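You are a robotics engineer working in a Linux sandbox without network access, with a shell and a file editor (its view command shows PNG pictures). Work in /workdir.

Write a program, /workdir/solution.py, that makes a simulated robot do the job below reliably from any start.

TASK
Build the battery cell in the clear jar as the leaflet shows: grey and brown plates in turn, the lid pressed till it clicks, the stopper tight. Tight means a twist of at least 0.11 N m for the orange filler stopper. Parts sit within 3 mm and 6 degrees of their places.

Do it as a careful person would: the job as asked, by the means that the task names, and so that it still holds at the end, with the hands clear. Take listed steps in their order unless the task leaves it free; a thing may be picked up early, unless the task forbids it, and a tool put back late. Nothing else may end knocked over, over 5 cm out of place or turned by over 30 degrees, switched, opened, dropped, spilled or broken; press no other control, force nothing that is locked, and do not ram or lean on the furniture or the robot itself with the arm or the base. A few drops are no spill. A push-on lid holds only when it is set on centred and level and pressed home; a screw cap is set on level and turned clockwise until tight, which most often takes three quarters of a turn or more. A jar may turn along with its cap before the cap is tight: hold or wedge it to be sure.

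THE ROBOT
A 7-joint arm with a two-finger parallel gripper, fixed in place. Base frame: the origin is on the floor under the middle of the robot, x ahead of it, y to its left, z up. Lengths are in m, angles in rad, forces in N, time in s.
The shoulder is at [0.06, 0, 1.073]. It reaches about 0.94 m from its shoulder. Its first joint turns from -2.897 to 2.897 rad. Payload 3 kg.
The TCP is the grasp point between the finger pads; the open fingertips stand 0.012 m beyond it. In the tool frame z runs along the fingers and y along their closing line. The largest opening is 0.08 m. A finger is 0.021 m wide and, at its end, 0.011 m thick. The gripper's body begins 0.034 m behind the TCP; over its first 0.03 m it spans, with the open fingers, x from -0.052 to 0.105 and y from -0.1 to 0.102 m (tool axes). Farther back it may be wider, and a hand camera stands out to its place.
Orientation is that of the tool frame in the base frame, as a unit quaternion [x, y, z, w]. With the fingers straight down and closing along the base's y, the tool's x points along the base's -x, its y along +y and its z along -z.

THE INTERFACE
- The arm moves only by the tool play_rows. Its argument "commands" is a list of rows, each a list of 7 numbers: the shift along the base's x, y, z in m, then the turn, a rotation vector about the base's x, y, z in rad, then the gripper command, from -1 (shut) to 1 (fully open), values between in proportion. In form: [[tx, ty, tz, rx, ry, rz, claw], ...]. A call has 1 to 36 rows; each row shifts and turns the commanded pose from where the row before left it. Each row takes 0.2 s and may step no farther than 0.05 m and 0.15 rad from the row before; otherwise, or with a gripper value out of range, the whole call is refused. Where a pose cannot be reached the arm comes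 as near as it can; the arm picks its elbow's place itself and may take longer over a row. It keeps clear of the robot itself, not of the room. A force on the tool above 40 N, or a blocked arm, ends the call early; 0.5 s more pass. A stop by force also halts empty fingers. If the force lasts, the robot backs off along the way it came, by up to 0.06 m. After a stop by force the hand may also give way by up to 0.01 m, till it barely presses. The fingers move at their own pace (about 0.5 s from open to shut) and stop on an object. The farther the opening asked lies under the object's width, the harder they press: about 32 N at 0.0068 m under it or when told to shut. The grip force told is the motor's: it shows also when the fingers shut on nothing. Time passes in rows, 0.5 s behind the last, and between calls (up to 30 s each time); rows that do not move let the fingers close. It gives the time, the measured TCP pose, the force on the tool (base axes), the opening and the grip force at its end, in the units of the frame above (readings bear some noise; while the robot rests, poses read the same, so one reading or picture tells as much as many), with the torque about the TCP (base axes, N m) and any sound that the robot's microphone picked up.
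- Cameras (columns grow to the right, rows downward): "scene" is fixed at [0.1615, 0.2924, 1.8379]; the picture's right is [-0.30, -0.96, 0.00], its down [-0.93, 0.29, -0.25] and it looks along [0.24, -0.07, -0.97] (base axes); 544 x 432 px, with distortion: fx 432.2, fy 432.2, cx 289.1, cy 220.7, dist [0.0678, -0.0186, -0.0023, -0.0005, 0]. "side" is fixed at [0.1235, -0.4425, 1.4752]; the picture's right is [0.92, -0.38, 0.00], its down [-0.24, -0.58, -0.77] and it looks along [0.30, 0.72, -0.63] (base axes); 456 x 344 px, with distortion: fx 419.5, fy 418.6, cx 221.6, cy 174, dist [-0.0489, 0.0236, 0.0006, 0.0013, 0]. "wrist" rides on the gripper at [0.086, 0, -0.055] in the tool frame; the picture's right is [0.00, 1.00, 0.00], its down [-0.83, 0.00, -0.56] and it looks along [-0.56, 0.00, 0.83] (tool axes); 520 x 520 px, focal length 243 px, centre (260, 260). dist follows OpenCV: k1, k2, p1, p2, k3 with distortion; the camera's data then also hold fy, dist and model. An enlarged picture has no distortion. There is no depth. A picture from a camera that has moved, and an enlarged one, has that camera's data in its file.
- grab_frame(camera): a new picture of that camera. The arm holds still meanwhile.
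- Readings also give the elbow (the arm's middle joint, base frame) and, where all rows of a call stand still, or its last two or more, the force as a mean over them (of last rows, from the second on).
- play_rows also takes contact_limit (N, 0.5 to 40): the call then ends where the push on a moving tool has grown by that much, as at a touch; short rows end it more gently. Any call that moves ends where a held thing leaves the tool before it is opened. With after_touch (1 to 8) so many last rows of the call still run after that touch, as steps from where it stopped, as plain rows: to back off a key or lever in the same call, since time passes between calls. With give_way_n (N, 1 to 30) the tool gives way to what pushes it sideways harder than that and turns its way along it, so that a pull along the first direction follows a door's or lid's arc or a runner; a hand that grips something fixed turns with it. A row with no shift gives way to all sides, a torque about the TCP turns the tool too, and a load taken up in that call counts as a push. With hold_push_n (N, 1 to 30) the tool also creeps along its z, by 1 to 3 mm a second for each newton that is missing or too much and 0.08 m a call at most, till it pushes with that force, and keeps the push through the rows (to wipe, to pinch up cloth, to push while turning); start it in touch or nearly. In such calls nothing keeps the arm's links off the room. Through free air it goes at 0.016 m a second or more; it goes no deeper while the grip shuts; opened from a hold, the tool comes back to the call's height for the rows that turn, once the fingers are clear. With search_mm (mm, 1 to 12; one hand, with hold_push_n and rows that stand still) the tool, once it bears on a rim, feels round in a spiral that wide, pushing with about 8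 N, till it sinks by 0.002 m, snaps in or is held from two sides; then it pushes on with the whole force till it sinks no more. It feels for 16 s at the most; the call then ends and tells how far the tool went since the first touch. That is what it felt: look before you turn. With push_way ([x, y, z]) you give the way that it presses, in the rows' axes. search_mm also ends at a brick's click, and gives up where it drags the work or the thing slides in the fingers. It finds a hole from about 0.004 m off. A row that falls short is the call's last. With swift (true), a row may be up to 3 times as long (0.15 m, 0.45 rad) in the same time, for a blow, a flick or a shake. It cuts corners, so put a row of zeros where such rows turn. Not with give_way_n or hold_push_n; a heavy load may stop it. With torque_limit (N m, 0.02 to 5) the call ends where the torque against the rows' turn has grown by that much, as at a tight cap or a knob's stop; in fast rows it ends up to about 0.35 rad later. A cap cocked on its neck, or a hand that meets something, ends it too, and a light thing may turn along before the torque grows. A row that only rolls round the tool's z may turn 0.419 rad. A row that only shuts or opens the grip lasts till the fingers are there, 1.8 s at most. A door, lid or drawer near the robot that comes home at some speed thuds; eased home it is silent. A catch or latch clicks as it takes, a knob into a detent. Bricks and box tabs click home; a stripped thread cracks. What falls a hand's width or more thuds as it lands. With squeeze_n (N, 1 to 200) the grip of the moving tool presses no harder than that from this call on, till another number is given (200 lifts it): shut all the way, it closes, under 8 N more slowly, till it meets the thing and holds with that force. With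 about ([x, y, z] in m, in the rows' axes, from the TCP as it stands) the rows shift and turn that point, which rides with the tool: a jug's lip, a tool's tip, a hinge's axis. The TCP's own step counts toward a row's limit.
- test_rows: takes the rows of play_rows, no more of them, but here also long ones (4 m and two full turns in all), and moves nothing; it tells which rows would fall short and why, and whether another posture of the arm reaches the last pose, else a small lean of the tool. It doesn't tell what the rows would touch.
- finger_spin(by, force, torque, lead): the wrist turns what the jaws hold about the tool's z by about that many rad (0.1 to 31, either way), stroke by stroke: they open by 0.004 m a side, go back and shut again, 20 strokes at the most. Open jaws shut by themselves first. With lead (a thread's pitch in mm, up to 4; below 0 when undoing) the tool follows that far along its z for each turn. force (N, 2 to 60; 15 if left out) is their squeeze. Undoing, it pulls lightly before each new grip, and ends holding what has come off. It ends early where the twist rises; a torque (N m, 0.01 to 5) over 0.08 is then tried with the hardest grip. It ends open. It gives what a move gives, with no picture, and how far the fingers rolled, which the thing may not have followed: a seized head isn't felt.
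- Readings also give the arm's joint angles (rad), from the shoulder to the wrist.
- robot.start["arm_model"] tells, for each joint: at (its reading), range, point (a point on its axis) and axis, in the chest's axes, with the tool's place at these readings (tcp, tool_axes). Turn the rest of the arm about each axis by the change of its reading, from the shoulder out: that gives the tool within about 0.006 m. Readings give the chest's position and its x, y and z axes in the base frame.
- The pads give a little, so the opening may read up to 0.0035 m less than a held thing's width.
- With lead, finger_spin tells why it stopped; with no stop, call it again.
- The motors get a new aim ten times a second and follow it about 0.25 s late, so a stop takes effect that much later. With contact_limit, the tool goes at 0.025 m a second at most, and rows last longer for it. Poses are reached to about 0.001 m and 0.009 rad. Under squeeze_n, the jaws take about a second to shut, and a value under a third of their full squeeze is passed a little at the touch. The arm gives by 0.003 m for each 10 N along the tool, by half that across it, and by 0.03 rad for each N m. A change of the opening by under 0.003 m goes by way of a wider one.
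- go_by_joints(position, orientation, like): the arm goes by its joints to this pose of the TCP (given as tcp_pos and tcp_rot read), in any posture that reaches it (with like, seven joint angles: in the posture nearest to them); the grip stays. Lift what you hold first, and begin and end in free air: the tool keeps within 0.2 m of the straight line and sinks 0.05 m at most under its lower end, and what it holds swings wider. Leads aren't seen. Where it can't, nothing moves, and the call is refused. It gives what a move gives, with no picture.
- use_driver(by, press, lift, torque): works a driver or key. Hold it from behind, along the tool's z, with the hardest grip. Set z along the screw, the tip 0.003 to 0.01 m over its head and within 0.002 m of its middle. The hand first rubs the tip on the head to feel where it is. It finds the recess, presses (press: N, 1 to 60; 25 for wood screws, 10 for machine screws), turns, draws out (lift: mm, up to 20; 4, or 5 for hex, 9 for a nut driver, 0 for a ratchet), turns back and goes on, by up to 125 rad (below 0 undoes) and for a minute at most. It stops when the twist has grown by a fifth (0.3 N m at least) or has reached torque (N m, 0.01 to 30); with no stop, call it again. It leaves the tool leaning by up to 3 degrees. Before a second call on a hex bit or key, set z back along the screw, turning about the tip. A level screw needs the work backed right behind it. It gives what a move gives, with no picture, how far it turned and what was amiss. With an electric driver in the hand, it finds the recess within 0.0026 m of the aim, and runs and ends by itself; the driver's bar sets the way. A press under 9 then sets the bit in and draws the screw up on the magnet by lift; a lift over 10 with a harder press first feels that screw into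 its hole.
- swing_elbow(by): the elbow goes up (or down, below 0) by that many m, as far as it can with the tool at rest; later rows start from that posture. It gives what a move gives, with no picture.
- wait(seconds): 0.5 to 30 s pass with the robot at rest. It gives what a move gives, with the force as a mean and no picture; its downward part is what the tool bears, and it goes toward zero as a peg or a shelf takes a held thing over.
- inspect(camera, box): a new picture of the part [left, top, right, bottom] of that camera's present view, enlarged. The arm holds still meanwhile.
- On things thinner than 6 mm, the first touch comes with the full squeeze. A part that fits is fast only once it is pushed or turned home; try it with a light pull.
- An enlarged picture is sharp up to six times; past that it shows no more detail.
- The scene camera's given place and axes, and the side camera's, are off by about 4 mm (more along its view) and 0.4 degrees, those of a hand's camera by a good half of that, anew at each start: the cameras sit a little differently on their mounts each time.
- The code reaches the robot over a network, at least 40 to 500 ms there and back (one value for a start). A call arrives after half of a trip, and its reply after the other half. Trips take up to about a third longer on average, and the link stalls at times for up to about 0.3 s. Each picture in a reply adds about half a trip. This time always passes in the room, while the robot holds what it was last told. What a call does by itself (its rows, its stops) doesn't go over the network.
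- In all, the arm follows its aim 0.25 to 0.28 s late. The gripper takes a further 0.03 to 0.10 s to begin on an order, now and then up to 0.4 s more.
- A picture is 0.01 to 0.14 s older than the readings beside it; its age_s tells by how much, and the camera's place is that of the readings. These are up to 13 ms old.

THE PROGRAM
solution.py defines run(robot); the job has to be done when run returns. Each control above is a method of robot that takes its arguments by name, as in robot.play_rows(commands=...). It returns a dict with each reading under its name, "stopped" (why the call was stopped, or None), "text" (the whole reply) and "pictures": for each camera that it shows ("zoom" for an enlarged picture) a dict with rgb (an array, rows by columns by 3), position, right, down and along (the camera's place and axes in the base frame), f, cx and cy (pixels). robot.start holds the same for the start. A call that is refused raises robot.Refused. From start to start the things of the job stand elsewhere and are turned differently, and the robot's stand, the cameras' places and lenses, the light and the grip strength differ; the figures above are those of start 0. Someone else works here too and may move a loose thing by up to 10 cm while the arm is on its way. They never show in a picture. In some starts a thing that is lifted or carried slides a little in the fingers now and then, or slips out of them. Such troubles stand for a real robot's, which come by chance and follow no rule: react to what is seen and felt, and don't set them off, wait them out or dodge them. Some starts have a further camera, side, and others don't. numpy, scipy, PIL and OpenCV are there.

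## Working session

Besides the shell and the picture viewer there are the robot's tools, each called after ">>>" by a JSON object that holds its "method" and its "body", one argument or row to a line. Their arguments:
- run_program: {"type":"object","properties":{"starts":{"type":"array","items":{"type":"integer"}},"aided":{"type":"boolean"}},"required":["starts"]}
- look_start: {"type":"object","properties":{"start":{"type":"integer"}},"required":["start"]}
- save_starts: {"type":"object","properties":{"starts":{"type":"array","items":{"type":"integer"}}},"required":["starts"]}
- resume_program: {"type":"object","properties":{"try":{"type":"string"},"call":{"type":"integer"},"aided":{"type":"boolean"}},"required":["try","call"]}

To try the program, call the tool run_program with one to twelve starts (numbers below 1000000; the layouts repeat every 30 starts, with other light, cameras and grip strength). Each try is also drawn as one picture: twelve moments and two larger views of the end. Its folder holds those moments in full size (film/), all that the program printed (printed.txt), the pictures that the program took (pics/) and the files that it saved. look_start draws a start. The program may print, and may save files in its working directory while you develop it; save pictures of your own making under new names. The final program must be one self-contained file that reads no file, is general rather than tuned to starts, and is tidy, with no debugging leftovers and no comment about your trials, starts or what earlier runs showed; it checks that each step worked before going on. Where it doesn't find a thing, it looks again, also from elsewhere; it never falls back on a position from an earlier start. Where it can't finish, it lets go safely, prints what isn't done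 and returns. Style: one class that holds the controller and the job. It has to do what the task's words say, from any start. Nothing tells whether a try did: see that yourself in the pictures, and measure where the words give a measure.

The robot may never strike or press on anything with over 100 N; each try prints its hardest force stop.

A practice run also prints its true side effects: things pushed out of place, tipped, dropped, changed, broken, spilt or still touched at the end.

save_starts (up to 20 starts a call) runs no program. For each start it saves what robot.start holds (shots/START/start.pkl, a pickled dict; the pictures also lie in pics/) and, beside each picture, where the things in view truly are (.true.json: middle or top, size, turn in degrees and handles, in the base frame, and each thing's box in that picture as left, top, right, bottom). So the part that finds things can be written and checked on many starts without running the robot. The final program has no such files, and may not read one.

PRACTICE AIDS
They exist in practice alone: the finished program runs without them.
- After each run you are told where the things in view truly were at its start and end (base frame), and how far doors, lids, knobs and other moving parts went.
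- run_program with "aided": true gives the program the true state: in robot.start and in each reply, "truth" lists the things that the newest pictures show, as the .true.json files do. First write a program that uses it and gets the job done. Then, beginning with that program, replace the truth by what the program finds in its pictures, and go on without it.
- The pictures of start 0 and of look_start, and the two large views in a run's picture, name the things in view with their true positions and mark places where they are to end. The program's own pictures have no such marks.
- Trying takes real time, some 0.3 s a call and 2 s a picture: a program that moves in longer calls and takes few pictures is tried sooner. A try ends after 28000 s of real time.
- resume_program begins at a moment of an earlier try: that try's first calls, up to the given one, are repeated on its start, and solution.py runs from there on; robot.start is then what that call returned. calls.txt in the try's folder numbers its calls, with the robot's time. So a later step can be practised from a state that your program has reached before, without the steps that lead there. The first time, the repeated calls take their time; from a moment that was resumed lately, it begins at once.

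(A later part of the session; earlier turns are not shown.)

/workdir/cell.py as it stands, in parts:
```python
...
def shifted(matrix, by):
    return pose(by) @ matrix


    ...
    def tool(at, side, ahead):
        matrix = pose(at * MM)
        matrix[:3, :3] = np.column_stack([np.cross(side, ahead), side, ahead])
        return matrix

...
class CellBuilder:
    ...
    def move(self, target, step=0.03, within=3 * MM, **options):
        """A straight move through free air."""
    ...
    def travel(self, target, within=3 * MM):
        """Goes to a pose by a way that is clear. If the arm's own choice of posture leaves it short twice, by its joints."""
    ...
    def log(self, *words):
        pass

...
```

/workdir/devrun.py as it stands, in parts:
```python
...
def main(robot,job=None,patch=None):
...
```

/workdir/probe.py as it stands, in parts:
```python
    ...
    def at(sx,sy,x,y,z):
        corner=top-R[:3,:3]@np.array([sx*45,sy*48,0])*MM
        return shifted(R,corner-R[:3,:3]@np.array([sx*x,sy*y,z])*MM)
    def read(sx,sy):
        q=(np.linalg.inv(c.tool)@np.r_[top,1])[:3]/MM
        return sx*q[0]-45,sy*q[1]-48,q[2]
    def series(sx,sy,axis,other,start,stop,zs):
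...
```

```bash
cd /workdir; cat src/a_geo.py src/c_init.py
```

```text
"""Builds the battery cell: nine plates in turn, two straps, the lid and the filler stopper.

Every thing on the table has a model made of convex pieces. The models are searched for by
colour, fitted to the edges in the wrist camera's pictures, and used to plan grasps and paths
that keep clear of everything else. Poses are 4 x 4 matrices in the base frame, in metres;
the models are written in millimetres, with the origin in the middle of the underside.
"""
from itertools import product
from types import SimpleNamespace

import cv2
import numpy as np
from scipy.spatial import ConvexHull
from scipy.spatial.distance import cdist
from scipy.spatial.transform import Rotation

MM = 0.001
DEG = np.pi / 180
X, Y, Z = np.eye(3)
DOWN = np.diag([-1.0, 1.0, -1.0, 1.0])

TABLE, WOOD, LEAD, BLACK, BROWN, CREAM, RED, BLUE, ORANGE, ANY, GLASS = range(11)
SIGHTS = np.array([(np.sqrt(1 - z * z) * np.cos(2.39996 * i), np.sqrt(1 - z * z) * np.sin(2.39996 * i), z)
                   for i, z in enumerate(np.linspace(-0.995, 0.995, 200))])


def pose(at=(0, 0, 0), turn=(0, 0, 0)):
    matrix = np.eye(4)
    matrix[:3, :3] = Rotation.from_rotvec(turn).as_matrix()
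    matrix[:3, 3] = at
    return matrix


def shifted(matrix, by):
    return pose(by) @ matrix


def place(matrix, points):
    return points @ np.swapaxes(matrix[..., :3, :3], -1, -2) + matrix[..., None, :3, 3]


def lowest(shape, poses):
    """The height of a shape's lowest point, for one pose of it or many."""
    return (poses[..., 2, :3].astype(np.float32) @ shape.corners.T.astype(np.float32)).min(-1) + poses[..., 2, 3]


def difference(start, end):
    """The shift and the turn, in base axes, that lead from one pose to another."""
    turn = end[..., :3, :3] @ np.swapaxes(start[..., :3, :3], -1, -2)
    return np.concatenate([end[..., :3, 3] - start[..., :3, 3], Rotation.from_matrix(turn).as_rotvec()], -1)


def nudged(matrix, step, pivot=(0, 0, 0)):
    """The pose after a step (shift, turn) in base axes; it turns about its own point `pivot`."""
    moved = np.broadcast_to(matrix, step.shape[:-1] + (4, 4)).copy()
    moved[..., :3, :3] = Rotation.from_rotvec(step[..., 3:]).as_matrix() @ matrix[..., :3, :3]
    moved[..., :3, 3] += step[..., :3] + (matrix[..., :3, :3] - moved[..., :3, :3]) @ np.asarray(pivot, float)
    return moved


def spread(shift, height, tilt, turn):
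    """How far off a pose may be: sideways and in height (mm), in tilt and in turn (degrees)."""
    return np.array([shift * MM, shift * MM, height * MM, tilt * DEG, tilt * DEG, turn * DEG])


def unit(vectors):
    return vectors / np.maximum(np.linalg.norm(vectors, axis=-1, keepdims=True), 1e-12)


def batches(entries, size):
    """The entries in portions, which keep the arrays that are made from them small."""
    return [entries[start:start + size] for start in range(0, len(entries), size)]


def fittest(points, scores, radius, count):
    """Which entries score best, each counting less the more of the better ones lie within `radius` of it."""
    order = np.argsort(-scores)[:2500]
    crowd = np.tril(np.vstack([cdist(some, points[order]) < radius for some in np.array_split(points[order], 5)])).sum(1)
    return order[np.argsort(-scores[order] * np.exp(-2 * crowd / count))[:count]]


def box_gaps(poses, halves, other_poses, other_halves):
    """How far apart pairs of boxes are at least, by the axis that separates them best."""
    turn = np.swapaxes(poses[:, :3, :3], 1, 2) @ other_poses[:, :3, :3]
    offset = np.einsum("nij,ni->nj", poses[:, :3, :3], other_poses[:, :3, 3] - poses[:, :3, 3])
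    own, other = np.broadcast_to(np.eye(3), turn.shape), np.swapaxes(turn, 1, 2)
    axes = unit(np.concatenate([own, other, np.cross(own[:, :, None], other[:, None]).reshape(-1, 9, 3) + 1e-9], 1))
    return (np.abs(axes @ offset[..., None]) - np.abs(axes) @ halves[..., None]
            - np.abs(axes @ turn) @ other_halves[..., None]).max((1, 2))


def boxes_of(shape, poses, keep=slice(None)):
    """The poses and half sizes of a shape's boxes, for one pose of it or many."""
    middles, halves = shape.boxes[keep, 0], shape.boxes[keep, 1]
    frames = np.repeat(poses[..., None, :, :], len(middles), -3)
    frames[..., :3, 3] = place(poses, middles)
    return frames, halves


def point_gaps(points, boxes):
    """How far each point is from each of the boxes."""
    frames, halves = boxes
    local = np.tensordot(points, frames[:, :3, :3], (-1, 1)) - np.einsum("bi,bij->bj", frames[:, :3, 3], frames[:, :3, :3])
    return np.linalg.norm(np.maximum(np.abs(local) - halves, 0), axis=-1)


def gaps_between(moving, fixed):
    """For each pose of the moving boxes, the least gap to the fixed ones (up to 0.05 m)."""
    (frames, halves), (fixed_frames, fixed_halves) = moving, fixed
    gaps = np.full(len(frames), 0.05)
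    for some in batches(np.arange(len(frames)), 100):
        rough = point_gaps(frames[some, :, :3, 3], fixed) - np.linalg.norm(halves, axis=1)[:, None]
        n, a, b = np.nonzero(rough < 0.05)
        exact = box_gaps(frames[some[n], a], halves[a], fixed_frames[b], fixed_halves[b])
        np.minimum.at(gaps, some[n], np.maximum(exact, rough[n, a, b]))
    return gaps


def block(xs, ys, zs):
    return np.array(list(product(xs, ys, zs)), float)


def drum(radius, zs, x=0.0):
    angles = np.arange(0, 360, 15) * DEG
    return np.array([(x + r * np.cos(a), r * np.sin(a), z)
                     for r, z in zip(np.broadcast_to(radius, len(zs)), zs) for a in angles])


def cast(shape, eye, rays, through_glass=False):
    """For rays from one point, in the shape's frame: 1 / depth (0 for a miss) and the face hit."""
    gap = shape.planes[:, 3] - shape.planes[:, :3] @ eye
    gap[np.abs(gap) < 1e-9] = 1e-9
    nearness = (shape.planes[:, :3] / gap[:, None]).astype(np.float32) @ rays.T.astype(np.float32)
    best, face = np.zeros(len(rays), np.float32), np.zeros(len(rays), int)
    for faces in shape.pieces:
        front, back = faces[gap[faces] < 0], faces[gap[faces] > 0]
        if len(front) == 0 or (through_glass and shape.colours[faces[0]] == GLASS):
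            continue
        entry = nearness[front].min(0)
        hit = np.flatnonzero(entry > np.maximum(nearness[back].max(0), best))
        best[hit] = entry[hit]
        face[hit] = front[nearness[front][:, hit].argmin(0)]
    return best, face


def make_shape(*solids):
    """A model from convex solids, each given as (colour, corner points in mm)."""
    planes, colours, pieces, edges, triangles, boxes = [], [], [], [], [], []
    for colour, corners in solids:
        corners = np.asarray(corners, float) * MM
        hull = ConvexHull(corners)
        faces, face_of = np.unique(np.round(hull.equations, 6) + 0.0, axis=0, return_inverse=True)
        pieces.append(len(planes) + np.arange(len(faces)))
        planes.extend(faces * [1, 1, 1, -1])
        colours.extend([colour] * len(faces))
        low, high = corners.min(0), corners.max(0)
        if min(high - low) > 0.5 * MM and (colour == GLASS or solids[0][0] != GLASS):
            boxes.append([(low + high) / 2, (high - low) / 2])
        if colour == GLASS:
            continue
        for i, simplex in enumerate(hull.simplices):
            triangles.append((corners[simplex], hull.equations[i, :3], colour))
            for k, j in enumerate(hull.neighbors[i]):
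                a, b = corners[np.delete(simplex, k)]
                if j > i and face_of[i] != face_of[j] and np.linalg.norm(b - a) > 0.9 * MM:
                    edges.append((a, b, hull.equations[i, :3], hull.equations[j, :3]))
    corners = np.vstack([points for _, points in solids]) * MM
    middle = (corners.min(0) + corners.max(0)) / 2
    shape = SimpleNamespace(planes=np.array(planes), colours=np.array(colours), pieces=pieces, solids=solids,
                            boxes=np.array(boxes), corners=corners[ConvexHull(corners).vertices], middle=middle,
                            radius=np.linalg.norm(corners - middle, axis=1).max())
    shape.edges = np.array([(a + t * (b - a), unit(b - a), left, right) for a, b, left, right in edges
                            for n in [int(np.linalg.norm(b - a) / min(shape.radius / 16, 5 * MM)) + 1]
                            for t in (np.arange(n) + 0.5) / n]).reshape(-1, 4, 3)
    shape.spots, shape.spot_colours, shape.spot_areas = surface_spots(shape, triangles)
    return shape


def surface_spots(shape, triangles, count=500):
    """Points strewn over a shape, their colours, and the area each shows towards each of SIGHTS."""
    corners, normals, colours = (np.array(column) for column in zip(*triangles))
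    areas = np.linalg.norm(np.cross(corners[:, 1] - corners[:, 0], corners[:, 2] - corners[:, 0]), axis=1) / 2
    areas *= (colours != ANY) * np.where(np.isin(colours, (RED, BLUE)), 3, 1)
    if not areas.any():
        return None, None, None
    chosen = np.searchsorted(np.cumsum(areas), (np.arange(count) + 0.5) / count * areas.sum())
    a, b = np.sqrt(np.arange(count) * 0.7548777 % 1), np.arange(count) * 0.5698403 % 1
    spots = np.einsum("kn,nkd->nd", [1 - a, a * (1 - b), a * b], corners[chosen])
    shown = np.array([np.maximum(normals[chosen] @ sight, 0) * (nearness < 1.0003) * (shape.colours[face] == colours[chosen])
                      for sight in SIGHTS for nearness, face in [cast(shape, sight, spots - sight, shape.colours[0] == GLASS)]])
    seen = shown.max(0) > 0.3
    return spots[seen].astype(np.float32), colours[chosen][seen], (shown[:, seen] * areas.sum() / count).astype(np.float32)


class CellBuilder:
    """Controls the arm and does the job. A step that goes wrong raises RuntimeError."""

    def __init__(self, robot):
        self.robot = robot
        self.random = np.random.default_rng(0)
        self.things = {}
        self.held = None
        self.sounds = ""
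        self.collisions = 0
        self.shaken = False
        self.table = TABLE_HEIGHT
        self.table_shade = self.chart = None
        self.mount_error = np.eye(4)
        self.opening = 0.08
        self.note(robot.start)
        self.wrist = self.view_of(robot.start["pictures"]["wrist"])
        self.mount = np.linalg.inv(self.tool) @ self.wrist.given
        arm = robot.start["arm_model"]
        chest = pose(robot.start["chest position"])
        chest[:3, :3] = np.transpose(robot.start["chest axes"])
        self.joint_points = place(chest, np.array(arm["point"]))
        self.joint_axes = unit(np.array(arm["axis"]) @ chest[:3, :3].T)
        self.joint_zero = np.array(arm["at"])
        self.joint_range = np.transpose(arm["range"]) + [[0.08], [-0.08]]
        self.joint_range[0, 3] = 0.7
        self.tool_zero = self.tool
        self.shoulder = self.joint_points[0]
        self.work = self.bearing(self.tool[:3, 3])

    def placed(self):
        """The things whose places are known."""
        return [thing for thing in self.things.values() if thing.pose is not None]

    def add(self, name, kind, at=None):
        self.things[name] = SimpleNamespace(name=name, kind=kind, shape=SHAPES[kind], pose=at, last=None, losses=0, rack=None, done=False)
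        return self.things[name]

    def middle(self, thing):
        return place(thing.pose, thing.shape.middle[None])[0]

    def from_jar(self, thing):
        """How far a thing is from the jar's axis; 0 while its place isn't known."""
        return 0 if thing.pose is None else np.linalg.norm((self.middle(thing) - self.middle(self.things["jar"]))[:2])

    def where(self, berth):
        return self.things[berth.host].pose @ berth.at

    def lose(self, thing, why):
        """Gives up a thing's pose, so that it will be searched for, and ends the step."""
        thing.last, thing.pose = self.middle(thing), None
        thing.losses += 1
        raise RuntimeError(f"the {thing.name} {why}")

    # ------------------------------------------------------------------ the arm

    def note(self, reply):
        """Takes over the readings of a reply."""
        self.tool = pose(reply["tcp_pos"], Rotation.from_quat(reply["tcp_rot"]).as_rotvec())
        self.width, self.joints = reply["width"], np.array(reply["joint angles"])
        self.force = np.array(reply.get("mean force") or reply["force"])
        self.sounds += str(reply.get("heard") or "")
        self.collisions += "passed its limit" in str(reply.get("stopped"))
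        if self.held:
            self.held.thing.pose = self.tool @ self.held.at
            if self.width < self.held.width - min(5 * MM, self.held.width / 2) or "left the tool" in str(reply["stopped"]):
                thing, self.held, self.shaken = self.held.thing, None, True
                self.lose(thing, "slipped out of the fingers")
        return reply

    def forward(self, joints):
        """Tool poses, and points and directions of the joint axes, for rows of joint angles."""
        motion = np.tile(np.eye(4), (len(joints), 1, 1))
        points, axes = [], []
        for point, axis, angle in zip(self.joint_points, self.joint_axes, (joints - self.joint_zero).T):
            points.append(motion[:, :3, :3] @ point + motion[:, :3, 3])
            axes.append(motion[:, :3, :3] @ axis)
            motion = motion @ nudged(np.eye(4), np.outer(angle, np.r_[0, 0, 0, axis]), point)
        return motion @ self.tool_zero, np.stack(points, 1), np.stack(axes, 1)

    def inverse(self, tools):
        """Joint angles with the elbow up for tool poses, and whether they reach them."""
        away = tools[:, :3, 3] - 0.2 * tools[:, :3, 2] - self.shoulder
        joints = np.tile([0, 0.3, 0, 2.0, 0, 0.9, 0], (len(tools), 1))
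        joints[:, 0] = np.arctan2(away[:, 1], away[:, 0])
        twist = Rotation.from_matrix(np.swapaxes(self.forward(joints)[0][:, :3, :3], 1, 2) @ tools[:, :3, :3]).as_quat()
        seam = self.joint_range[:, 6].mean() - np.pi
        joints[:, 6] = (2 * np.arctan2(twist[:, 2], twist[:, 3]) - seam) % (2 * np.pi) + seam
        for pull in np.linspace(0.5, -0.2, 36).clip(0):
            joints = joints.clip(*self.joint_range)
            reached, points, axes = self.forward(joints)
            error = difference(reached, tools)
            slopes = np.concatenate([np.cross(axes, reached[:, None, :3, 3] - points), 0.3 * axes], 2)
            drift = -pull * joints * [0, 0, 0.5, 0, 0.15, 0, 0]
            wanted = error * [1, 1, 1, 0.3, 0.3, 0.3] - np.einsum("nj,njd->nd", drift, slopes)
            gram = np.swapaxes(slopes, 1, 2) @ slopes + (1e-4 + 2e-3 * pull) * np.eye(6)
            step = drift + (slopes @ np.linalg.solve(gram, wanted[..., None]))[..., 0]
            joints = joints + step / np.maximum(np.abs(step).max(1, keepdims=True) / 0.4, 1)
        return joints.clip(*self.joint_range), np.all(np.abs(error) < np.repeat([0.5 * MM, 0.2 * DEG], 3), axis=1)

    def hand_things(self, tool, width, finger=FINGER):
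        places = [tool @ pose(turn=Z * turn) @ pose(Y * width / 2) for turn in (0, np.pi)]
        return [SimpleNamespace(shape=finger, pose=at) for at in places] + [SimpleNamespace(shape=HAND, pose=tool)]

    def obstacles(self, but=()):
        """The boxes of all known things, without the table."""
        boxes = [boxes_of(thing.shape, thing.pose) for thing in self.placed() if all(thing is not other for other in but)]
        boxes.append((pose(-9 * Z)[None], np.zeros((1, 3))))
        return tuple(np.concatenate(column) for column in zip(*boxes))

    def table_box(self, raised=0.0):
        return pose(Z * (self.table + raised - 0.1))[None], np.array([[2, 2, 0.1]])

    def hand_gaps(self, tools, width, fixed):
        parts = self.hand_things(tools, width, FINGER_HULL)
        return np.min([gaps_between(boxes_of(part.shape, part.pose), fixed) for part in parts], axis=0)

    def arm_gaps(self, joints, fixed):
        """The gaps between the boxes and the balls laid round the wrist and the forearm."""
        tools, points, axes = self.forward(joints)
        balls = np.concatenate([tools[:, None, :3, 3] - WRIST_BALLS[:, :1] * tools[:, None, :3, 2],
                                points[:, 5:6] + (FOREARM_BALLS[:, :2] * [-1, 1]) @ axes[:, 4:6]], 1)
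        radii = np.r_[WRIST_BALLS[:, -1], FOREARM_BALLS[:, -1]]
        return np.concatenate([(point_gaps(some, fixed).min(2) - radii).min(1) for some in batches(balls, 500)])

    def gaps(self, tools, joints, raised=0.0):
        """How much room the arm, the hand and what it holds have at these poses, over a table `raised` so much."""
        carried = [self.held.thing] if self.held else []
        fixed = tuple(np.concatenate(pair) for pair in zip(self.obstacles(carried), self.table_box(raised)))
        room = np.minimum(self.hand_gaps(tools, max(self.width, self.opening), fixed), self.arm_gaps(joints, fixed))
        for thing in carried:
            room = np.minimum(room, gaps_between(boxes_of(thing.shape, tools @ self.held.at), fixed))
        return room

    def line(self, start, end, step, turn=0.12):
        """Poses along the straight way from `start` (left out) to `end`."""
        way = difference(start, end)
        count = int(max(np.linalg.norm(way[:3]) / step, np.linalg.norm(way[3:]) / turn)) + 1
        return list(nudged(start, np.outer(np.arange(1, count + 1) / count, way)))

    def follow(self, poses, **options):
        """Plays the poses as rows. Returns why the arm stopped early, or None."""
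        claw = self.opening / 0.04 - 1
        while poses:
            part, poses = poses[:30], poses[30:]
            part = self.line(self.tool, part[0], 0.048, 0.145) + part[1:]
            rows = [[*step, claw] for step in difference(np.array([self.tool] + part[:-1]), np.array(part)).tolist()]
            if not poses:
                rows.append([0, 0, 0, 0, 0, 0, claw])
            reply = self.note(self.robot.play_rows(commands=rows, **options))
            if reply["stopped"]:
                return reply["stopped"]
        return None

    def off(self, target):
        """How far the tool is from a pose, a turn counting as at 0.1 m."""
        return np.linalg.norm(difference(self.tool, target) * [1, 1, 1, 0.1, 0.1, 0.1])

    def move(self, target, step=0.03, within=3 * MM, **options):
        """A straight move through free air."""
        for _ in range(3):
            stopped = self.follow(self.line(self.tool, target, step), **options)
            if stopped:
                raise RuntimeError(f"the hand met something ({stopped})")
            if self.off(target) < within:
                return
        if self.off(target) > 4 * MM:
            raise RuntimeError("the arm falls short of its aim")

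    def set_opening(self, opening):
        self.opening = float(np.clip(opening, 0, 0.08))
        self.note(self.robot.play_rows(commands=[[0, 0, 0, 0, 0, 0, self.opening / 0.04 - 1]], squeeze_n=200))

    def squeeze(self, force, rows=5):
        """Holds on with no more than this force from now on."""
        self.note(self.robot.play_rows(commands=[[0, 0, 0, 0, 0, 0, -1]] * rows, squeeze_n=force))

    def route(self, target, margin):
        """The lowest way up, across and down to a pose that keeps `margin` from everything, or None."""
        ends = np.array([self.tool, target])
        end_joints, reachable = self.inverse(ends)
        if not reachable[1]:
            return None
        end_joints[0] = self.joints
        least = np.minimum(self.gaps(ends, end_joints) - 2 * MM, margin)
        inwards = unit((self.shoulder - ends[:, :3, 3]) * [1, 1, 0])
        for rise in (None, 0, 0.02, 0.04, 0.07, 0.1, 0.15, 0.2, 0.3):
            tops, top_joints = ends.copy(), end_joints.copy()
            for k in (0, 1) if rise is not None else ():
                lift = Z * (ends[:, 2, 3].max() + rise - ends[k, 2, 3])
                tries = np.array([shifted(ends[k], lift + inwards[k] * pull) for pull in (0, 0.02, 0.05, 0.1, 0.15)])
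                joints, reachable = self.inverse(tries)
                if reachable.any() and lift[2] > MM:
                    tops[k], top_joints[k] = tries[reachable.argmax()], joints[reachable.argmax()]
            sweep = np.linspace(*top_joints, 200)
            across = self.forward(sweep)[0]
            across[:, :3, 3] += np.linspace(*(tops - across[[0, -1]])[:, :3, 3], 200)
            steps = difference(across[:-1], across[1:])
            effort = np.cumsum(np.maximum(np.linalg.norm(steps[:, :3], axis=1) / 0.036, np.linalg.norm(steps[:, 3:], axis=1) / 0.11))
            up, down = self.line(ends[0], tops[0], 0.012), self.line(tops[1], target, 0.012)
            local = rise is None and np.linalg.norm(difference(*ends)[:3]) < 0.06
            if (self.gaps(across[::4], sweep[::4], 0 if local else CRUISE).min() >= (min(least) if local else margin)
                    and self.gaps(np.array(up), np.linspace(end_joints[0], top_joints[0], len(up))).min() >= least[0]
                    and self.gaps(np.array(down), np.linspace(top_joints[1], end_joints[1], len(down))).min() >= least[1]):
                rows = list(across[1:][np.flatnonzero(np.diff(effort.astype(int)))]) + [tops[1]]
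                return self.line(ends[0], tops[0], 0.036) + rows + self.line(tops[1], target, 0.03)
        return None

    def travel(self, target, within=3 * MM):
        """Goes to a pose by a way that is clear. If the arm's own choice of posture leaves it short twice, by its joints."""
        for _ in range(2):
            if abs(self.joints[2]) > 0.5 and abs(self.inverse(self.tool[None])[0][0, 2]) < 0.25:
                self.note(self.robot.swing_elbow(by=0.2))
            poses = self.route(target, 0.025) or self.route(target, 0.01)
            if poses is None:
                raise RuntimeError("there is no clear way")
            stopped = self.follow(poses)
            if stopped:
                raise RuntimeError(f"the hand met something ({stopped})")
            if self.off(target) < 0.01:
                break
        else:
            self.note(self.robot.go_by_joints(position=target[:3, 3].tolist(), like=self.inverse(target[None])[0][0].tolist(),
                                              orientation=Rotation.from_matrix(target[:3, :3]).as_quat().tolist()))
        if self.off(target) > within:
            self.move(target, within=within)
```

```bash
cd /workdir; cat probe.py; cat mc.py; cat fall.py; cat off.py; cat dev.py; cat sm; diff src/f_job.py /tmp/src_044/f_job.py; diff src/b_models.py /tmp/src_044/b_models.py
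```

```text
import numpy as np
def job(c,cell):
    MM,Z,pose,shifted,DOWN=cell.MM,cell.Z,cell.pose,cell.shifted,cell.DOWN
    c.persist(c.survey)
    for _ in range(12): c.persist(c.advance,*c.pending()[0],False)
    lid=c.things['lid']; c.set_opening(0)
    L=lid.pose; away=L[:3,1]*np.sign(L[:3,1]@(L[:3,3]-c.shoulder))
    R=pose(turn=Z*np.arctan2(away[1],away[0]))@DOWN
    top=(L@[0,0,.041,1])[:3]
    def at(sx,sy,x,y,z):
        corner=top-R[:3,:3]@np.array([sx*45,sy*48,0])*MM
        return shifted(R,corner-R[:3,:3]@np.array([sx*x,sy*y,z])*MM)
    def read(sx,sy):
        q=(np.linalg.inv(c.tool)@np.r_[top,1])[:3]/MM
        return sx*q[0]-45,sy*q[1]-48,q[2]
    def series(sx,sy,axis,other,start,stop,zs):
        P=lambda v,z: at(sx,sy,*((v,other) if axis==0 else (other,v)),z)
        c.move(shifted(c.tool,Z*(top[2]+.05-c.tool[2,3])))
        c.move(P(start,50)); row=[]; v=start
        for z in zs:
            if c.follow(c.line(c.tool,P(v,z),.004),contact_limit=2.5): row.append(f'{z}:DOWN{np.round(read(sx,sy))}'); c.move(shifted(c.tool,Z*.01),.005); continue
            st=c.follow(c.line(c.tool,P(stop,z),.0009),contact_limit=2.5)
            q=read(sx,sy); row.append(f'{q[2]:.0f}:{q[axis]:.1f}' if st else f'{z}:<{stop}')
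            v=q[axis]+4; c.move(P(v,z),.004)
        c.log('PROBE',sx,sy,'x at y>=' if axis==0 else 'y at x>=',other,' '.join(row),c.sounds)
    c.travel(at(-1,1,68,30,50))
    Zs=(-84,-74,-65,-57,-50,-44,-39,-36)
    for sx,sy,ys in ((-1,1,(30,60,85)),(-1,-1,(30,)),(1,-1,(30,)),(1,1,(30,60,85))):
        for y in ys: series(sx,sy,0,y,68,29 if y<40 else 15,Zs)
    series(1,1,1,62,45,0,(-84,-70,-58,-48,-42))
    series(1,-1,1,62,45,0,(-84,-58))
    series(1,1,1,-45,118,70,(-84,-65,-50,-42,-36))
    c.move(shifted(c.tool,Z*(top[2]+.05-c.tool[2,3])))
"""random stopper spots near the base: which grips exist"""
from fall import *
import time
def stage(c,n):
    """first n steps done"""
    used=set()
    for kind,seats in STEPS[:n]:
        t=sorted([t for t in c.things.values() if t.kind==kind and t.name not in used],key=lambda t:np.linalg.norm(t.start[:3,3]-c.shoulder))[0]
        used.add(t.name); t.pose=c.where(seats[0])
    for t in c.things.values():
        if t.name not in used and t.kind!='stopper': t.pose=t.start
def samples(runs,per,seed=0):
    rng=np.random.default_rng(seed)
    for run in runs:
        n=next(int(m[1])+1 for l in open(f'runs/{run}/log.txt') for m in [re.match(r'\[(\d+)\|\d+\] plan ',l)] if m)
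        c=scene_at(run,n); t=c.things['stopper']
        for o in c.things.values(): o.start=o.pose
        k=0
        while k<per:
            stage(c,0)
            xy=rng.uniform(-.115,.115,2); lying=rng.random()<.25
            P=pose(turn=Z*rng.uniform(0,7))@pose(turn=X*np.pi/2*lying)
            P[:3,3]=(c.things['base'].pose@np.r_[xy,0,1])[:3]-P[:3,:3]@t.shape.middle; P[2,3]+=c.table-lowest(t.shape,P)
            t.pose=P
            if point_gaps(c.middle(t)[None]-[0,0,.01],c.obstacles([t])).min()<.0165: continue
            k+=1; yield run,c,t,xy,lying
def best(c,t,G):
    return (c.grip_costs(t,G,[t.pose],True)[:,0]+[g.cost for g in G]).min()
"""fallen poses recorded in runs: feasibility of grips"""
from off import *
def fallen(pats):
    for f in sorted(sum([glob.glob(f'runs/{p}_start*/log.txt') for p in pats],[])):
        run=f.split('/')[1]; L=open(f).read().split('\n'); seen=[]
        for i,l in enumerate(L):
            m=re.match(r'\[(\d+)\|\d+\] plan (\w+ plate \d|\w+ strap|lid) ',l)
            if not m or not os.path.exists(f'runs/{run}/v{int(m[1])+1}.pkl'): continue
            st=pickle.load(open(f'runs/{run}/v{int(m[1])+1}.pkl','rb'))['state']; T=st['things'][m[2]][1]
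            if T is None or st['held'] or T[2,2]>.99 or any(np.abs(T-U).max()<.1 and np.abs(T-U)[:3,3].max()<.01 for U in seen): continue
            seen.append(T)
            if place(T,SHAPES[st['things'][m[2]][0]].corners)[:,2].min()>st['table']-.006: yield run,int(m[1])+1,m[2]
def describe(g):
    return f"w{g.width*1e3:.0f} c{(g.centre*1e3).round().astype(int).tolist()} a{g.take[:3,2].round(1).tolist()}{' hang' if g.hang else ''}"
def scene_at(run,n):
    c=blank(int(run.split('start')[1])); c.chart_table([restore(c,f"runs/{run}/v{k}.pkl") for k in (3,4,5)]); restore(c,f'runs/{run}/v{n}.pkl')
    c.work=c.bearing(c.things['jar'].pose[:3,3]); return c
if __name__=='__main__':
    for run,n,name in fallen(os.environ.get('RUNS','018 020 024 025 026').split()):
        c=scene_at(run,n); t=c.things[name]; grips,costs=c.takes(t); k=costs.argmin()
        print(run,n,name,(c.middle(t)*1e3).round(),'up',t.pose[2,:3].round(2),np.isfinite(costs).sum(),round(costs[k],1),describe(grips[k]) if np.isfinite(costs[k]) else '',flush=True)
"""offline helpers"""
import sys,pickle,glob,os,re
sys.path.insert(0,'/workdir')
import numpy as np, cv2
os.system('cd /workdir; cat src/[a-z]_*.py > cell.py')
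from cell import *
np.set_printoptions(precision=2,suppress=True,linewidth=170)
def blank(start=0):
    class R: pass
    r=R(); r.start=pickle.load(open(f'/workdir/shots/{start%30 if start%30<20 else 0}/start.pkl','rb'))
    return CellBuilder(r)
def load(c,f):
    d=pickle.load(open(f,'rb'))
    if 'tool' in d: c.tool=d['tool']
    else: c.tool=np.eye(4); c.tool[:3,:3]=d['R']; c.tool[:3,3]=d['p']
    c.width=d['width']; v=c.view_of(d); v.raw=d; return v
def add(c,name,kind,T):
    t=SimpleNamespace(name=name,kind=kind,shape=SHAPES[kind],pose=T); c.things[name]=t; return t
KIND={'grey negative plate':'grey plate','brown positive plate':'brown plate','long post strap':'long strap','short post strap':'short strap','black cell lid':'lid','orange filler stopper':'stopper','grey plate board':'grey rack','brown plate board':'brown rack','vent rest':'rest','clear cell jar':'jar','leaflet':'leaflet'}
def truth_pose(t):
    k=KIND[t['name']]; R=pose(turn=Z*t['yaw']*DEG+(Z*np.pi if k=='grey plate' else 0))
    if t.get('tilt',0)>80 and k=='stopper': R=R@pose(turn=Y*np.pi/2)
    if k=='leaflet': return shifted(R,[*t['centre'][:2],.74])
    return shifted(R@pose(-SHAPES[k].middle),t['centre'])
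def from_truth(c,T):
    c.things={}
    for i,t in enumerate(T):
        k=KIND[t['name']]
        if k not in SHAPES: continue
        th=add(c,k+(str(i) if 'plate' in k else ''),k,truth_pose(t))
        if k=='jar': add(c,'base','base',shifted(th.pose,-12*MM*Z))
def draw(c,v,things,scale=1):
    im=cv2.resize(np.clip(v.rgb,0,255).astype(np.uint8)[...,::-1].copy(),None,fx=scale,fy=scale,interpolation=cv2.INTER_CUBIC)
    for t in things:
        cl=c.edge_clues(t,v,1.2*MM)
        if not cl: continue
        uv,_=c.project(v,cl.points); ok=(cl.strengths*np.exp(-.5*(cl.offsets/2/cl.blur[:,None])**2)).max(1)
        for p,o in zip(uv,ok): cv2.circle(im,tuple(np.round(((p+.5)*scale-.5)*16).astype(int)),18,(0,255,0) if o>.4 else (255,0,255),-1,cv2.LINE_AA,4)
    return im
def grid(ims,cols,out='/tmp/a.png',size=None):
    if size: ims=[cv2.resize(i,(size,size*i.shape[0]//i.shape[1]),interpolation=cv2.INTER_AREA) for i in ims]
    h=max(i.shape[0] for i in ims);w=max(i.shape[1] for i in ims); S=np.zeros((h*((len(ims)+cols-1)//cols),w*cols,3),np.uint8)
    for k,i in enumerate(ims): S[k//cols*h:k//cols*h+i.shape[0],k%cols*w:k%cols*w+i.shape[1]]=i
    cv2.imwrite(out,S)
def err(T,U,mid=np.zeros(3)):
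    d=difference(T@pose(mid),U@pose(mid)); return np.r_[d[:3]/MM,d[3:]/DEG]
def restore(c,f):
    v=load(c,f); s=v.raw['state']; c.mount_error=s['mount_error']; c.table=s['table']; c.table_shade=s['table_shade']; c.things={}
    for k,(kind,T) in s['things'].items(): c.add(k,kind,T)
    return v
COL=np.uint8([(200,160,120),(60,150,220),(130,130,130),(10,10,10),(30,40,100),(210,240,240),(0,0,255),(255,0,0),(0,140,255)])
def labels(c,v):
    ch=c.chances(v.rgb); im=COL[ch.argmax(-1)].copy(); im[ch.max(-1)<.5]=(255,0,255); return im
def tint(c,rgb):
    l=np.log(rgb+4)-c.table_shade; return np.stack([l[...,0]-l[...,1],l[...,2]-l[...,1],l.mean(-1)],-1)
def show(run,ns,name=None,cols=3,size=520,after=1,fit=None):
    """views ns with overlay of thing (state taken from the next view's file if it isn't held)"""
    c=blank(int(re.findall(r'start(\d+)',run)[0])); ims=[]
    for n in ns:
        v=restore(c,f'runs/{run}/v{n}.pkl'); held=v.raw['state']['held']
        nm=name or held
        if nm and nm!=held and os.path.exists(f'runs/{run}/v{n+after}.pkl'):
            T=pickle.load(open(f'runs/{run}/v{n+after}.pkl','rb'))['state']['things'][nm][1]
            if T is not None and pickle.load(open(f'runs/{run}/v{n+after}.pkl','rb'))['state']['held']!=nm: c.things[nm].pose=T
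        th=[c.things[nm]] if nm and c.things[nm].pose is not None else []
        if fit and th: print(n,c.fit(th[0],[v],*fit))
        im=draw(c,v,th,size/v.rgb.shape[0]); cv2.putText(im,str(n),(5,22),0,.7,(0,255,255),2); ims.append(im)
    grid(ims,cols)
def scene(s):
    import truths
    c=blank(s); T=truths.things(s); c.things={}; n={}
    for t in T:
        k=KIND[t['name']]; n[k]=n.get(k,0)+1
        P=truth_pose(t)
        th=c.add(k+(f' {n[k]}' if 'plate' in k else ''),k,P)
        if k=='jar': c.add('base','base',shifted(P,-12*MM*Z))
    for col in ('grey','brown'):
        pl=[t for t in c.placed() if t.kind==col+' plate']
        if col+' rack' not in c.things and pl:
            P=pl[0].pose.copy(); P[:3,3]=np.mean([t.pose[:3,3] for t in pl],0)-6*MM*Z; c.add(col+' rack',col+' rack',P)
    return c
def states(run):
    n=1
    while os.path.exists(f'/workdir/runs/{run}/v{n}.pkl'):
        yield n,pickle.load(open(f'/workdir/runs/{run}/v{n}.pkl','rb'))['state']; n+=1
def surveyed(run):
    c=blank(int(re.findall(r'start(\d+)',run)[0]))
    n=next(n for n,s in states(run) if 'long strap' in s['things']); restore(c,f'runs/{run}/v{n}.pkl'); return c
import sys; sys.path.insert(0,'/workdir'); import devrun
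def run(robot): devrun.main(robot)
#!/bin/bash
# compact summary of troubles
for d in runs/$1_start*; do echo "== ${d#runs/}"; grep -h "INJECT\|Trying\|Giving\|STOPPED\|HEARD\|Error\|could not\|built\|^real\|spin\|height\|unscrew" $d/log.txt | grep -v "twist at the wrist rose to the torque asked for$" | sed 's/the twist at the wrist rose to the torque asked for/rose/; s/Trying again, as //' | cut -c1-${2:-90} | uniq -c | sed 's/^ *//; s/^1 //' | head -${3:-14} | tr '\n' ';'; echo; done
177c177
<         best = np.argsort(self.strain(tools, thing, 0, 0) + off_centre)[:25]
---
>         tools = tools[np.argsort(self.strain(tools, thing, 0, 0) + off_centre)[:25]]
183,185c183,185
<             costs = np.max([self.strain(shifted(tools[best], by), thing, 0, 0) for by in shifts[::6]], axis=0) + off_centre[best]
<             if np.isfinite(costs.min()):
<                 tool = tools[best[costs.argmin()]]
---
>             clear = np.isfinite(sum(self.strain(shifted(tools, by), thing, 0, 0) for by in shifts[::6]))
>             if clear.any():
>                 tool = tools[clear.argmax()]
35,36c35
<                        (GLASS, block((-46, 46), (-43, 43), (12, 92))),
<                        *[(GLASS, block((75 * side, 97 * side), (-12, 12), (0, 6))) for side in (-1, 1)]),  # its steel tabs
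---
>                        (GLASS, block((-46, 46), (-43, 43), (12, 92)))),
113,118c112
< def compass(step):
<     """Level directions over half a turn, so many degrees apart."""
<     return [np.array([np.cos(angle), np.sin(angle), 0]) for angle in np.arange(0, 180, step) * DEG]
< 
< 
< ROUND = compass(15)
---
> ROUND = [np.array([np.cos(angle), np.sin(angle), 0]) for angle in np.arange(0, 180, 15) * DEG]
146,154d139
< CRAMPED_STOPPER_GRIPS = [
<     *(g for way, lean in product(compass(7.5), range(-40, 41, 5))
<       for g in grip((0, 0, 18), way, lean, 28.6, back=11, room=8 * MM, cost=3.5)),
<     *(g for way, lean, twist, (back, cost) in product(ROUND, range(-135, 136, 15), (0, -20, 20), ((7, 3), (11, 4.5)))
<       for g in grip((0, 0, 18), way, lean, 28.6, back=back, twist=twist, room=(8 + abs(twist) / 5) * MM, cost=cost)),
<     *(g for way, side, lean, twist in product(ROUND, (1, -1), range(60, 121, 15), (-35, 35))
<       for g in grip((0, 0, 18), way, side * lean, 28.6, back=7, twist=twist, cost=6)),
<     *(g for way, side, twist, (back, cost) in product(ROUND, (1, -1), range(-30, 31, 15), ((4, 3), (8, 5)))
<       for g in grip((0, 0, 14), Z, 0, 28.3, way * side, back=back, twist=twist, room=13 * MM, cost=cost + (twist / 25) ** 2))]
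157,158c142,146
<     "long strap": FALLEN_STRAP_GRIPS, "short strap": FALLEN_STRAP_GRIPS,
<     "lid": OVERTURNED_LID_GRIPS, "stopper": CRAMPED_STOPPER_GRIPS,
---
>     "long strap": FALLEN_STRAP_GRIPS, "short strap": FALLEN_STRAP_GRIPS, "lid": OVERTURNED_LID_GRIPS,
>     "stopper": [g for way, lean, (twist, room) in product(ROUND, range(-135, 136, 15), ((0, 8), (-20, 12), (20, 12)))
>                 for g in grip((0, 0, 18), way, lean, 28.6, back=7, twist=twist, room=room * MM, cost=3)] + [
>         g for way, side, twist in product(ROUND, (1, -1), (-15, 0, 15))
>         for g in grip((0, 0, 14), Z, 0, 28.3, way * side, back=4, twist=twist, cost=3)],
```

```bash
cd /workdir; cat devrun.py; ls runs | tail -8; cat runs/048_start*/log.txt | grep PROBE | cut -c1-300; tail -5 runs/049*/log.txt | cut -c1-300; cat inject_wrapper.py
```

```text
"""dev wrapper: logs to file, saves views, compares with truth when aided"""
import sys,pickle,contextlib,traceback,time,importlib.util
import numpy as np
np.set_printoptions(precision=1,suppress=True,linewidth=200,legacy='1.25')
def make(cell):
    class Dev(cell.CellBuilder):
        n=0
        def log(s,*w): print(f'[{s.n}|{getattr(s,"now",0):.0f}]',*[round(float(x),4) if isinstance(x,(float,np.floating)) else x for x in w],flush=True)
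        def note(s,r):
            s.now=r['time']
            if r.get('stopped') and 'as much as was asked' not in r['stopped']: s.log('STOPPED',r['stopped'][:150])
            if r.get('heard'): s.log('HEARD',r['heard'])
            return super().note(r)
        def view_of(s,pic):
            v=super().view_of(pic); s.n+=1
            d=dict(pic); d.update(tool=s.tool,width=s.width,state=dict(mount_error=s.mount_error,table=s.table,table_shade=s.table_shade,things={k:(t.kind,t.pose) for k,t in s.things.items()},held=s.held and s.held.thing.name))
            pickle.dump(d,open(f'v{s.n}.pkl','wb')); return v
    return Dev
def main(robot,job=None,patch=None):
    with open('log.txt','w') as f, contextlib.redirect_stdout(f):
        t=time.time()
        try:
            spec=importlib.util.spec_from_file_location('cell','/workdir/cell.py'); cell=importlib.util.module_from_spec(spec); spec.loader.exec_module(cell)
            D=make(cell)
            if patch: D=patch(D,cell)
            c=D(robot); job(c,cell) if job else c.run()
        except Exception: traceback.print_exc(file=f)
        import resource; print('real',round(time.time()-t),'cpu',round(time.process_time()),'MB',resource.getrusage(0).ru_maxrss//1000)
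044_start27
044_start28
044_start29
046_start52
046_start82
047_start5
048_start5
049_start5
[75|450] PROBE -1 1 x at y>= -45 -83:55.8 -73:55.5 -64:53.4 -56:51.7 -50:51.8 -44:51.4 -39:39.2 -36:35.2 snap
    ~~~~~~~~^^^^^^^^^^^^^^^^^^^
  File "/workdir/cell.py", line 594, in travel
    raise RuntimeError("there is no clear way")
RuntimeError: there is no clear way
real 443 cpu 59 MB 291
import sys; sys.path.insert(0,'/workdir'); import devrun, drops
def run(robot): devrun.main(robot,patch=drops.patcher(0.0,0.85,('long strap','short strap','lid'),5))
```

```bash
cd /workdir; python3 - <<'E'
s=open('probe.py').read()
i=s.index("    c.travel(at(-1,1,68,30,50))")
s=s[:i]+'''    import os
    c.travel(at(-1,1,68,-45,50))
    Zs=(-84,-74,-65,-57,-50,-44,-39,-36)
    k=int(os.getcwd().split('start')[-1])//30
    plans={0:[(-1,1,0,y,68,29 if y<40 else 15,Zs) for y in (30,60,85)],
           1:[(1,1,0,y,68,29 if y<40 else 15,Zs) for y in (30,60,85)],
           2:[(-1,-1,0,45,68,20,Zs),(1,-1,0,45,68,20,Zs),(1,1,1,62,45,0,(-84,-70,-58,-48,-42))],
           3:[(1,1,1,-45,118,70,(-84,-65,-50,-42,-36)),(1,1,1,45,80,0,(-84,-65,-50,-42,-36)),(-1,1,1,45,90,0,(-84,-65,-50,-42,-36))]}[k]
    for p in plans:
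        try: series(*p)
        except RuntimeError as e: c.log('PROBE failed',p,e)
    c.move(shifted(c.tool,Z*(top[2]+.05-c.tool[2,3])))
'''
open('probe.py','w').write(s)
E
cat src/[a-z]_*.py > cell.py
cat > solution.py <<'E'
import sys; sys.path.insert(0,'/workdir'); import devrun, probe
def run(robot): devrun.main(robot,job=probe.job)
E
```

```text
(no output)
```

>>> {"method": "run_program", "body": {
  "starts": [5,35,65,95]
}}

```text
start 5: the program ran to its end; ended at 554 s after 296 calls; force stops 0; side effects: none; picture: runs/050_start5/film.png
truly, at the start (base frame, m): grey negative plate middle [0.38, 0.384, 0.794], turned -82.0 degrees; grey negative plate middle [0.419, 0.39, 0.794], turned -82.0 degrees; grey negative plate middle [0.459, 0.396, 0.794], turned -82.0 degrees; grey negative plate middle [0.499, 0.401, 0.794], turned -82.0 degrees; grey negative plate middle [0.538, 0.407, 0.794], turned -82.0 degrees; long post strap middle [0.46, 0.53, 0.758], turned 96.0 degrees; brown positive plate middle [0.388, -0.046, 0.794], turned -56.0 degrees; brown positive plate middle [0.421, -0.024, 0.794], turned -56.0 degrees; brown positive plate middle [0.455, -0.002, 0.794], turned -56.0 degrees; brown positive plate middle [0.488, 0.02, 0.794], turned -56.0 degrees; short post strap middle [0.364, -0.239, 0.758], turned 142.0 degrees; black cell lid middle [0.633, -0.018, 0.767], turned -113.0 degrees; orange filler stopper middle [0.678, 0.219, 0.754], turned 171.0 degrees; grey plate board middle [0.459, 0.396, 0.753], turned -82.0 degrees; clear cell jar middle [0.46, 0.2, 0.792], turned -90.0 degrees
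truly, at the end (base frame, m): grey negative plate middle [0.492, 0.2, 0.808], turned -90.0 degrees; grey negative plate middle [0.476, 0.199, 0.808], turned -90.0 degrees; grey negative plate middle [0.46, 0.199, 0.808], turned -90.0 degrees; grey negative plate middle [0.444, 0.2, 0.808], turned -90.0 degrees; grey negative plate middle [0.428, 0.199, 0.808], turned -90.0 degrees; long post strap middle [0.46, 0.225, 0.867], turned 90.0 degrees; brown positive plate middle [0.484, 0.2, 0.808], turned -90.0 degrees; brown positive plate middle [0.468, 0.199, 0.808], turned -90.0 degrees; brown positive plate middle [0.453, 0.199, 0.808], turned -90.0 degrees; brown positive plate middle [0.437, 0.2, 0.808], turned -90.0 degrees; short post strap middle [0.461, 0.175, 0.867], turned -90.0 degrees; black cell lid middle [0.461, 0.2, 0.853], turned -89.0 degrees; orange filler stopper middle [0.678, 0.219, 0.754], turned 171.0 degrees; brown plate board middle [0.438, -0.013, 0.753], turned -56.0 degrees; clear cell jar middle [0.46, 0.2, 0.792], turned -90.0 degrees; vent rest middle [0.605, 0.12, 0.748], turned -90.0 degrees

start 35: the program ran to its end; ended at 663 s after 292 calls; force stops 0; side effects: none; picture: runs/050_start35/film.png
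truly, at the start (base frame, m): grey negative plate middle [0.38, 0.384, 0.794], turned -82.0 degrees; grey negative plate middle [0.419, 0.39, 0.794], turned -82.0 degrees; grey negative plate middle [0.459, 0.396, 0.794], turned -82.0 degrees; grey negative plate middle [0.499, 0.401, 0.794], turned -82.0 degrees; grey negative plate middle [0.538, 0.407, 0.794], turned -82.0 degrees; long post strap middle [0.46, 0.53, 0.758], turned 96.0 degrees; brown positive plate middle [0.388, -0.046, 0.794], turned -56.0 degrees; brown positive plate middle [0.421, -0.024, 0.794], turned -56.0 degrees; brown positive plate middle [0.455, -0.002, 0.794], turned -56.0 degrees; brown positive plate middle [0.488, 0.02, 0.794], turned -56.0 degrees; short post strap middle [0.364, -0.239, 0.758], turned 142.0 degrees; black cell lid middle [0.633, -0.018, 0.767], turned -113.0 degrees; orange filler stopper middle [0.678, 0.219, 0.754], turned 171.0 degrees; grey plate board middle [0.459, 0.396, 0.753], turned -82.0 degrees; clear cell jar middle [0.46, 0.2, 0.792], turned -90.0 degrees
truly, at the end (base frame, m): grey negative plate middle [0.492, 0.199, 0.808], turned -90.0 degrees; grey negative plate middle [0.475, 0.199, 0.808], turned -90.0 degrees; grey negative plate middle [0.46, 0.199, 0.808], turned -90.0 degrees; grey negative plate middle [0.444, 0.2, 0.808], turned -90.0 degrees; grey negative plate middle [0.427, 0.2, 0.808], turned -90.0 degrees; long post strap middle [0.46, 0.225, 0.867], turned 90.0 degrees; brown positive plate middle [0.483, 0.2, 0.808], turned -90.0 degrees; brown positive plate middle [0.468, 0.199, 0.808], turned -90.0 degrees; brown positive plate middle [0.452, 0.2, 0.808], turned -90.0 degrees; brown positive plate middle [0.436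, 0.199, 0.808], turned -90.0 degrees; short post strap middle [0.46, 0.175, 0.867], turned -91.0 degrees; black cell lid middle [0.459, 0.199, 0.853], turned -90.0 degrees; orange filler stopper middle [0.678, 0.219, 0.754], turned 171.0 degrees; vent rest middle [0.605, 0.12, 0.748], turned -90.0 degrees; clear cell jar middle [0.46, 0.2, 0.792], turned -90.0 degrees; brown plate board middle [0.438, -0.013, 0.753], turned -56.0 degrees

start 65: the program ran to its end; ended at 593 s after 298 calls; force stops 0; side effects: none; picture: runs/050_start65/film.png
truly, at the start (base frame, m): grey negative plate middle [0.38, 0.384, 0.794], turned -82.0 degrees; grey negative plate middle [0.419, 0.39, 0.794], turned -82.0 degrees; grey negative plate middle [0.459, 0.396, 0.794], turned -82.0 degrees; grey negative plate middle [0.499, 0.401, 0.794], turned -82.0 degrees; grey negative plate middle [0.538, 0.407, 0.794], turned -82.0 degrees; long post strap middle [0.46, 0.53, 0.758], turned 96.0 degrees; brown positive plate middle [0.388, -0.046, 0.794], turned -56.0 degrees; brown positive plate middle [0.421, -0.024, 0.794], turned -56.0 degrees; brown positive plate middle [0.455, -0.002, 0.794], turned -56.0 degrees; brown positive plate middle [0.488, 0.02, 0.794], turned -56.0 degrees; short post strap middle [0.364, -0.239, 0.758], turned 142.0 degrees; black cell lid middle [0.633, -0.018, 0.767], turned -113.0 degrees; orange filler stopper middle [0.678, 0.219, 0.754], turned 171.0 degrees; brown plate board middle [0.438, -0.013, 0.753], turned -56.0 degrees; clear cell jar middle [0.46, 0.2, 0.792], turned -90.0 degrees; vent rest middle [0.605, 0.12, 0.748], turned -90.0 degrees
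truly, at the end (base frame, m): grey negative plate middle [0.492, 0.2, 0.808], turned -90.0 degrees; grey negative plate middle [0.476, 0.2, 0.808], turned -90.0 degrees; grey negative plate middle [0.46, 0.2, 0.808], turned -90.0 degrees; grey negative plate middle [0.444, 0.2, 0.808], turned -90.0 degrees; grey negative plate middle [0.428, 0.2, 0.808], turned -90.0 degrees; long post strap middle [0.46, 0.225, 0.867], turned 89.0 degrees; brown positive plate middle [0.484, 0.2, 0.808], turned -90.0 degrees; brown positive plate middle [0.468, 0.201, 0.808], turned -90.0 degrees; brown positive plate middle [0.452, 0.2, 0.808], turned -90.0 degrees; brown positive plate middle [0.436, 0.199, 0.808], turned -90.0 degrees; short post strap middle [0.461, 0.175, 0.867], turned -90.0 degrees; black cell lid middle [0.46, 0.2, 0.854], turned -90.0 degrees; orange filler stopper middle [0.678, 0.219, 0.754], turned 171.0 degrees; vent rest middle [0.605, 0.12, 0.748], turned -90.0 degrees; clear cell jar middle [0.46, 0.2, 0.792], turned -90.0 degrees; brown plate board middle [0.438, -0.013, 0.753], turned -57.0 degrees

start 95: the program ran to its end; ended at 561 s after 286 calls; force stops 0; side effects: none; picture: runs/050_start95/film.png
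truly, at the start (base frame, m): grey negative plate middle [0.38, 0.384, 0.794], turned -82.0 degrees; grey negative plate middle [0.419, 0.39, 0.794], turned -82.0 degrees; grey negative plate middle [0.459, 0.396, 0.794], turned -82.0 degrees; grey negative plate middle [0.499, 0.401, 0.794], turned -82.0 degrees; grey negative plate middle [0.538, 0.407, 0.794], turned -82.0 degrees; long post strap middle [0.46, 0.53, 0.758], turned 96.0 degrees; brown positive plate middle [0.388, -0.046, 0.794], turned -56.0 degrees; brown positive plate middle [0.421, -0.024, 0.794], turned -56.0 degrees; brown positive plate middle [0.455, -0.002, 0.794], turned -56.0 degrees; brown positive plate middle [0.488, 0.02, 0.794], turned -56.0 degrees; short post strap middle [0.364, -0.239, 0.758], turned 142.0 degrees; black cell lid middle [0.633, -0.018, 0.767], turned -113.0 degrees; orange filler stopper middle [0.678, 0.219, 0.754], turned 171.0 degrees; brown plate board middle [0.438, -0.013, 0.753], turned -56.0 degrees
truly, at the end (base frame, m): grey negative plate middle [0.492, 0.2, 0.808], turned -90.0 degrees; grey negative plate middle [0.476, 0.2, 0.808], turned -90.0 degrees; grey negative plate middle [0.46, 0.2, 0.808], turned -90.0 degrees; grey negative plate middle [0.444, 0.2, 0.808], turned -90.0 degrees; grey negative plate middle [0.428, 0.2, 0.808], turned -90.0 degrees; long post strap middle [0.46, 0.225, 0.867], turned 90.0 degrees; brown positive plate middle [0.484, 0.2, 0.808], turned -90.0 degrees; brown positive plate middle [0.468, 0.2, 0.808], turned -90.0 degrees; brown positive plate middle [0.452, 0.2, 0.808], turned -90.0 degrees; brown positive plate middle [0.436, 0.201, 0.808], turned -90.0 degrees; short post strap middle [0.46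, 0.175, 0.867], turned -91.0 degrees; black cell lid middle [0.46, 0.2, 0.854], turned -90.0 degrees; orange filler stopper middle [0.678, 0.219, 0.754], turned 171.0 degrees; clear cell jar middle [0.46, 0.2, 0.792], turned -90.0 degrees; brown plate board middle [0.438, -0.013, 0.753], turned -56.0 degrees; vent rest middle [0.605, 0.12, 0.748], turned -90.0 degrees
```

```bash
cd /workdir; cp final_044.py solution.py; grep -h PROBE runs/050_*/log.txt | cut -c1-260
```

```text
[74|538] PROBE 1 1 x at y>= 30 -84:54.4 -74:53.5 -64:51.4 -57:49.5 -50:46.0 -43:41.5 -38:36.6 -36:34.3 snap
[74|598] PROBE 1 1 x at y>= 60 -84:53.4 -74:53.0 -66:51.5 -57:49.4 -50:45.5 -44:42.3 -38:37.0 -36:34.5 snap
[74|661] PROBE 1 1 x at y>= 85 -85:45.0 -73:43.8 -65:43.0 -57:39.7 -49:34.9 -44:30.4 -40:30.6 -34:30.6 snap
[74|447] PROBE -1 1 x at y>= 30 -84:55.9 -73:55.5 -65:54.5 -56:51.3 -50:48.2 -42:43.2 -41:41.6 -36:36.6 snap
[74|498] PROBE -1 1 x at y>= 60 -84:54.8 -74:54.3 -65:52.8 -58:50.5 -50:46.8 -44:43.0 -38:38.3 -35:35.2 snap
[74|552] PROBE -1 1 x at y>= 85 -84:46.2 -74:44.6 -65:44.3 -57:40.9 -49:36.8 -43:30.4 -37:30.0 -37:30.2 snap
[76|489] PROBE -1 -1 x at y>= 45 -84:53.9 -75:52.8 -64:50.0 -56:46.1 -50:41.5 -43:35.4 -41:31.7 -36:31.3 snap
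[76|546] PROBE 1 -1 x at y>= 45 -84:53.3 -74:52.7 -64:49.9 -57:46.5 -51:42.3 -42:35.0 -40:30.9 -35:30.9 snap
[76|591] PROBE 1 1 y at x>= 62 -84:11.8 -70:11.9 -58:11.6 -48:<0 -42:<0 snap
[75|458] PROBE 1 1 y at x>= -45 -84:109.7 -65:109.0 -50:102.5 -42:99.7 -35:99.4 snap
[75|505] PROBE 1 1 y at x>= 45 -84:DOWN[ 47.  78. -66.] -65:DOWN[ 45.  78. -60.] -50:63.6 -42:<0 -36:<0 snap
[75|559] PROBE -1 1 y at x>= 45 -84:87.5 -64:84.8 -51:71.8 -42:<0 -36:<0 snap
```

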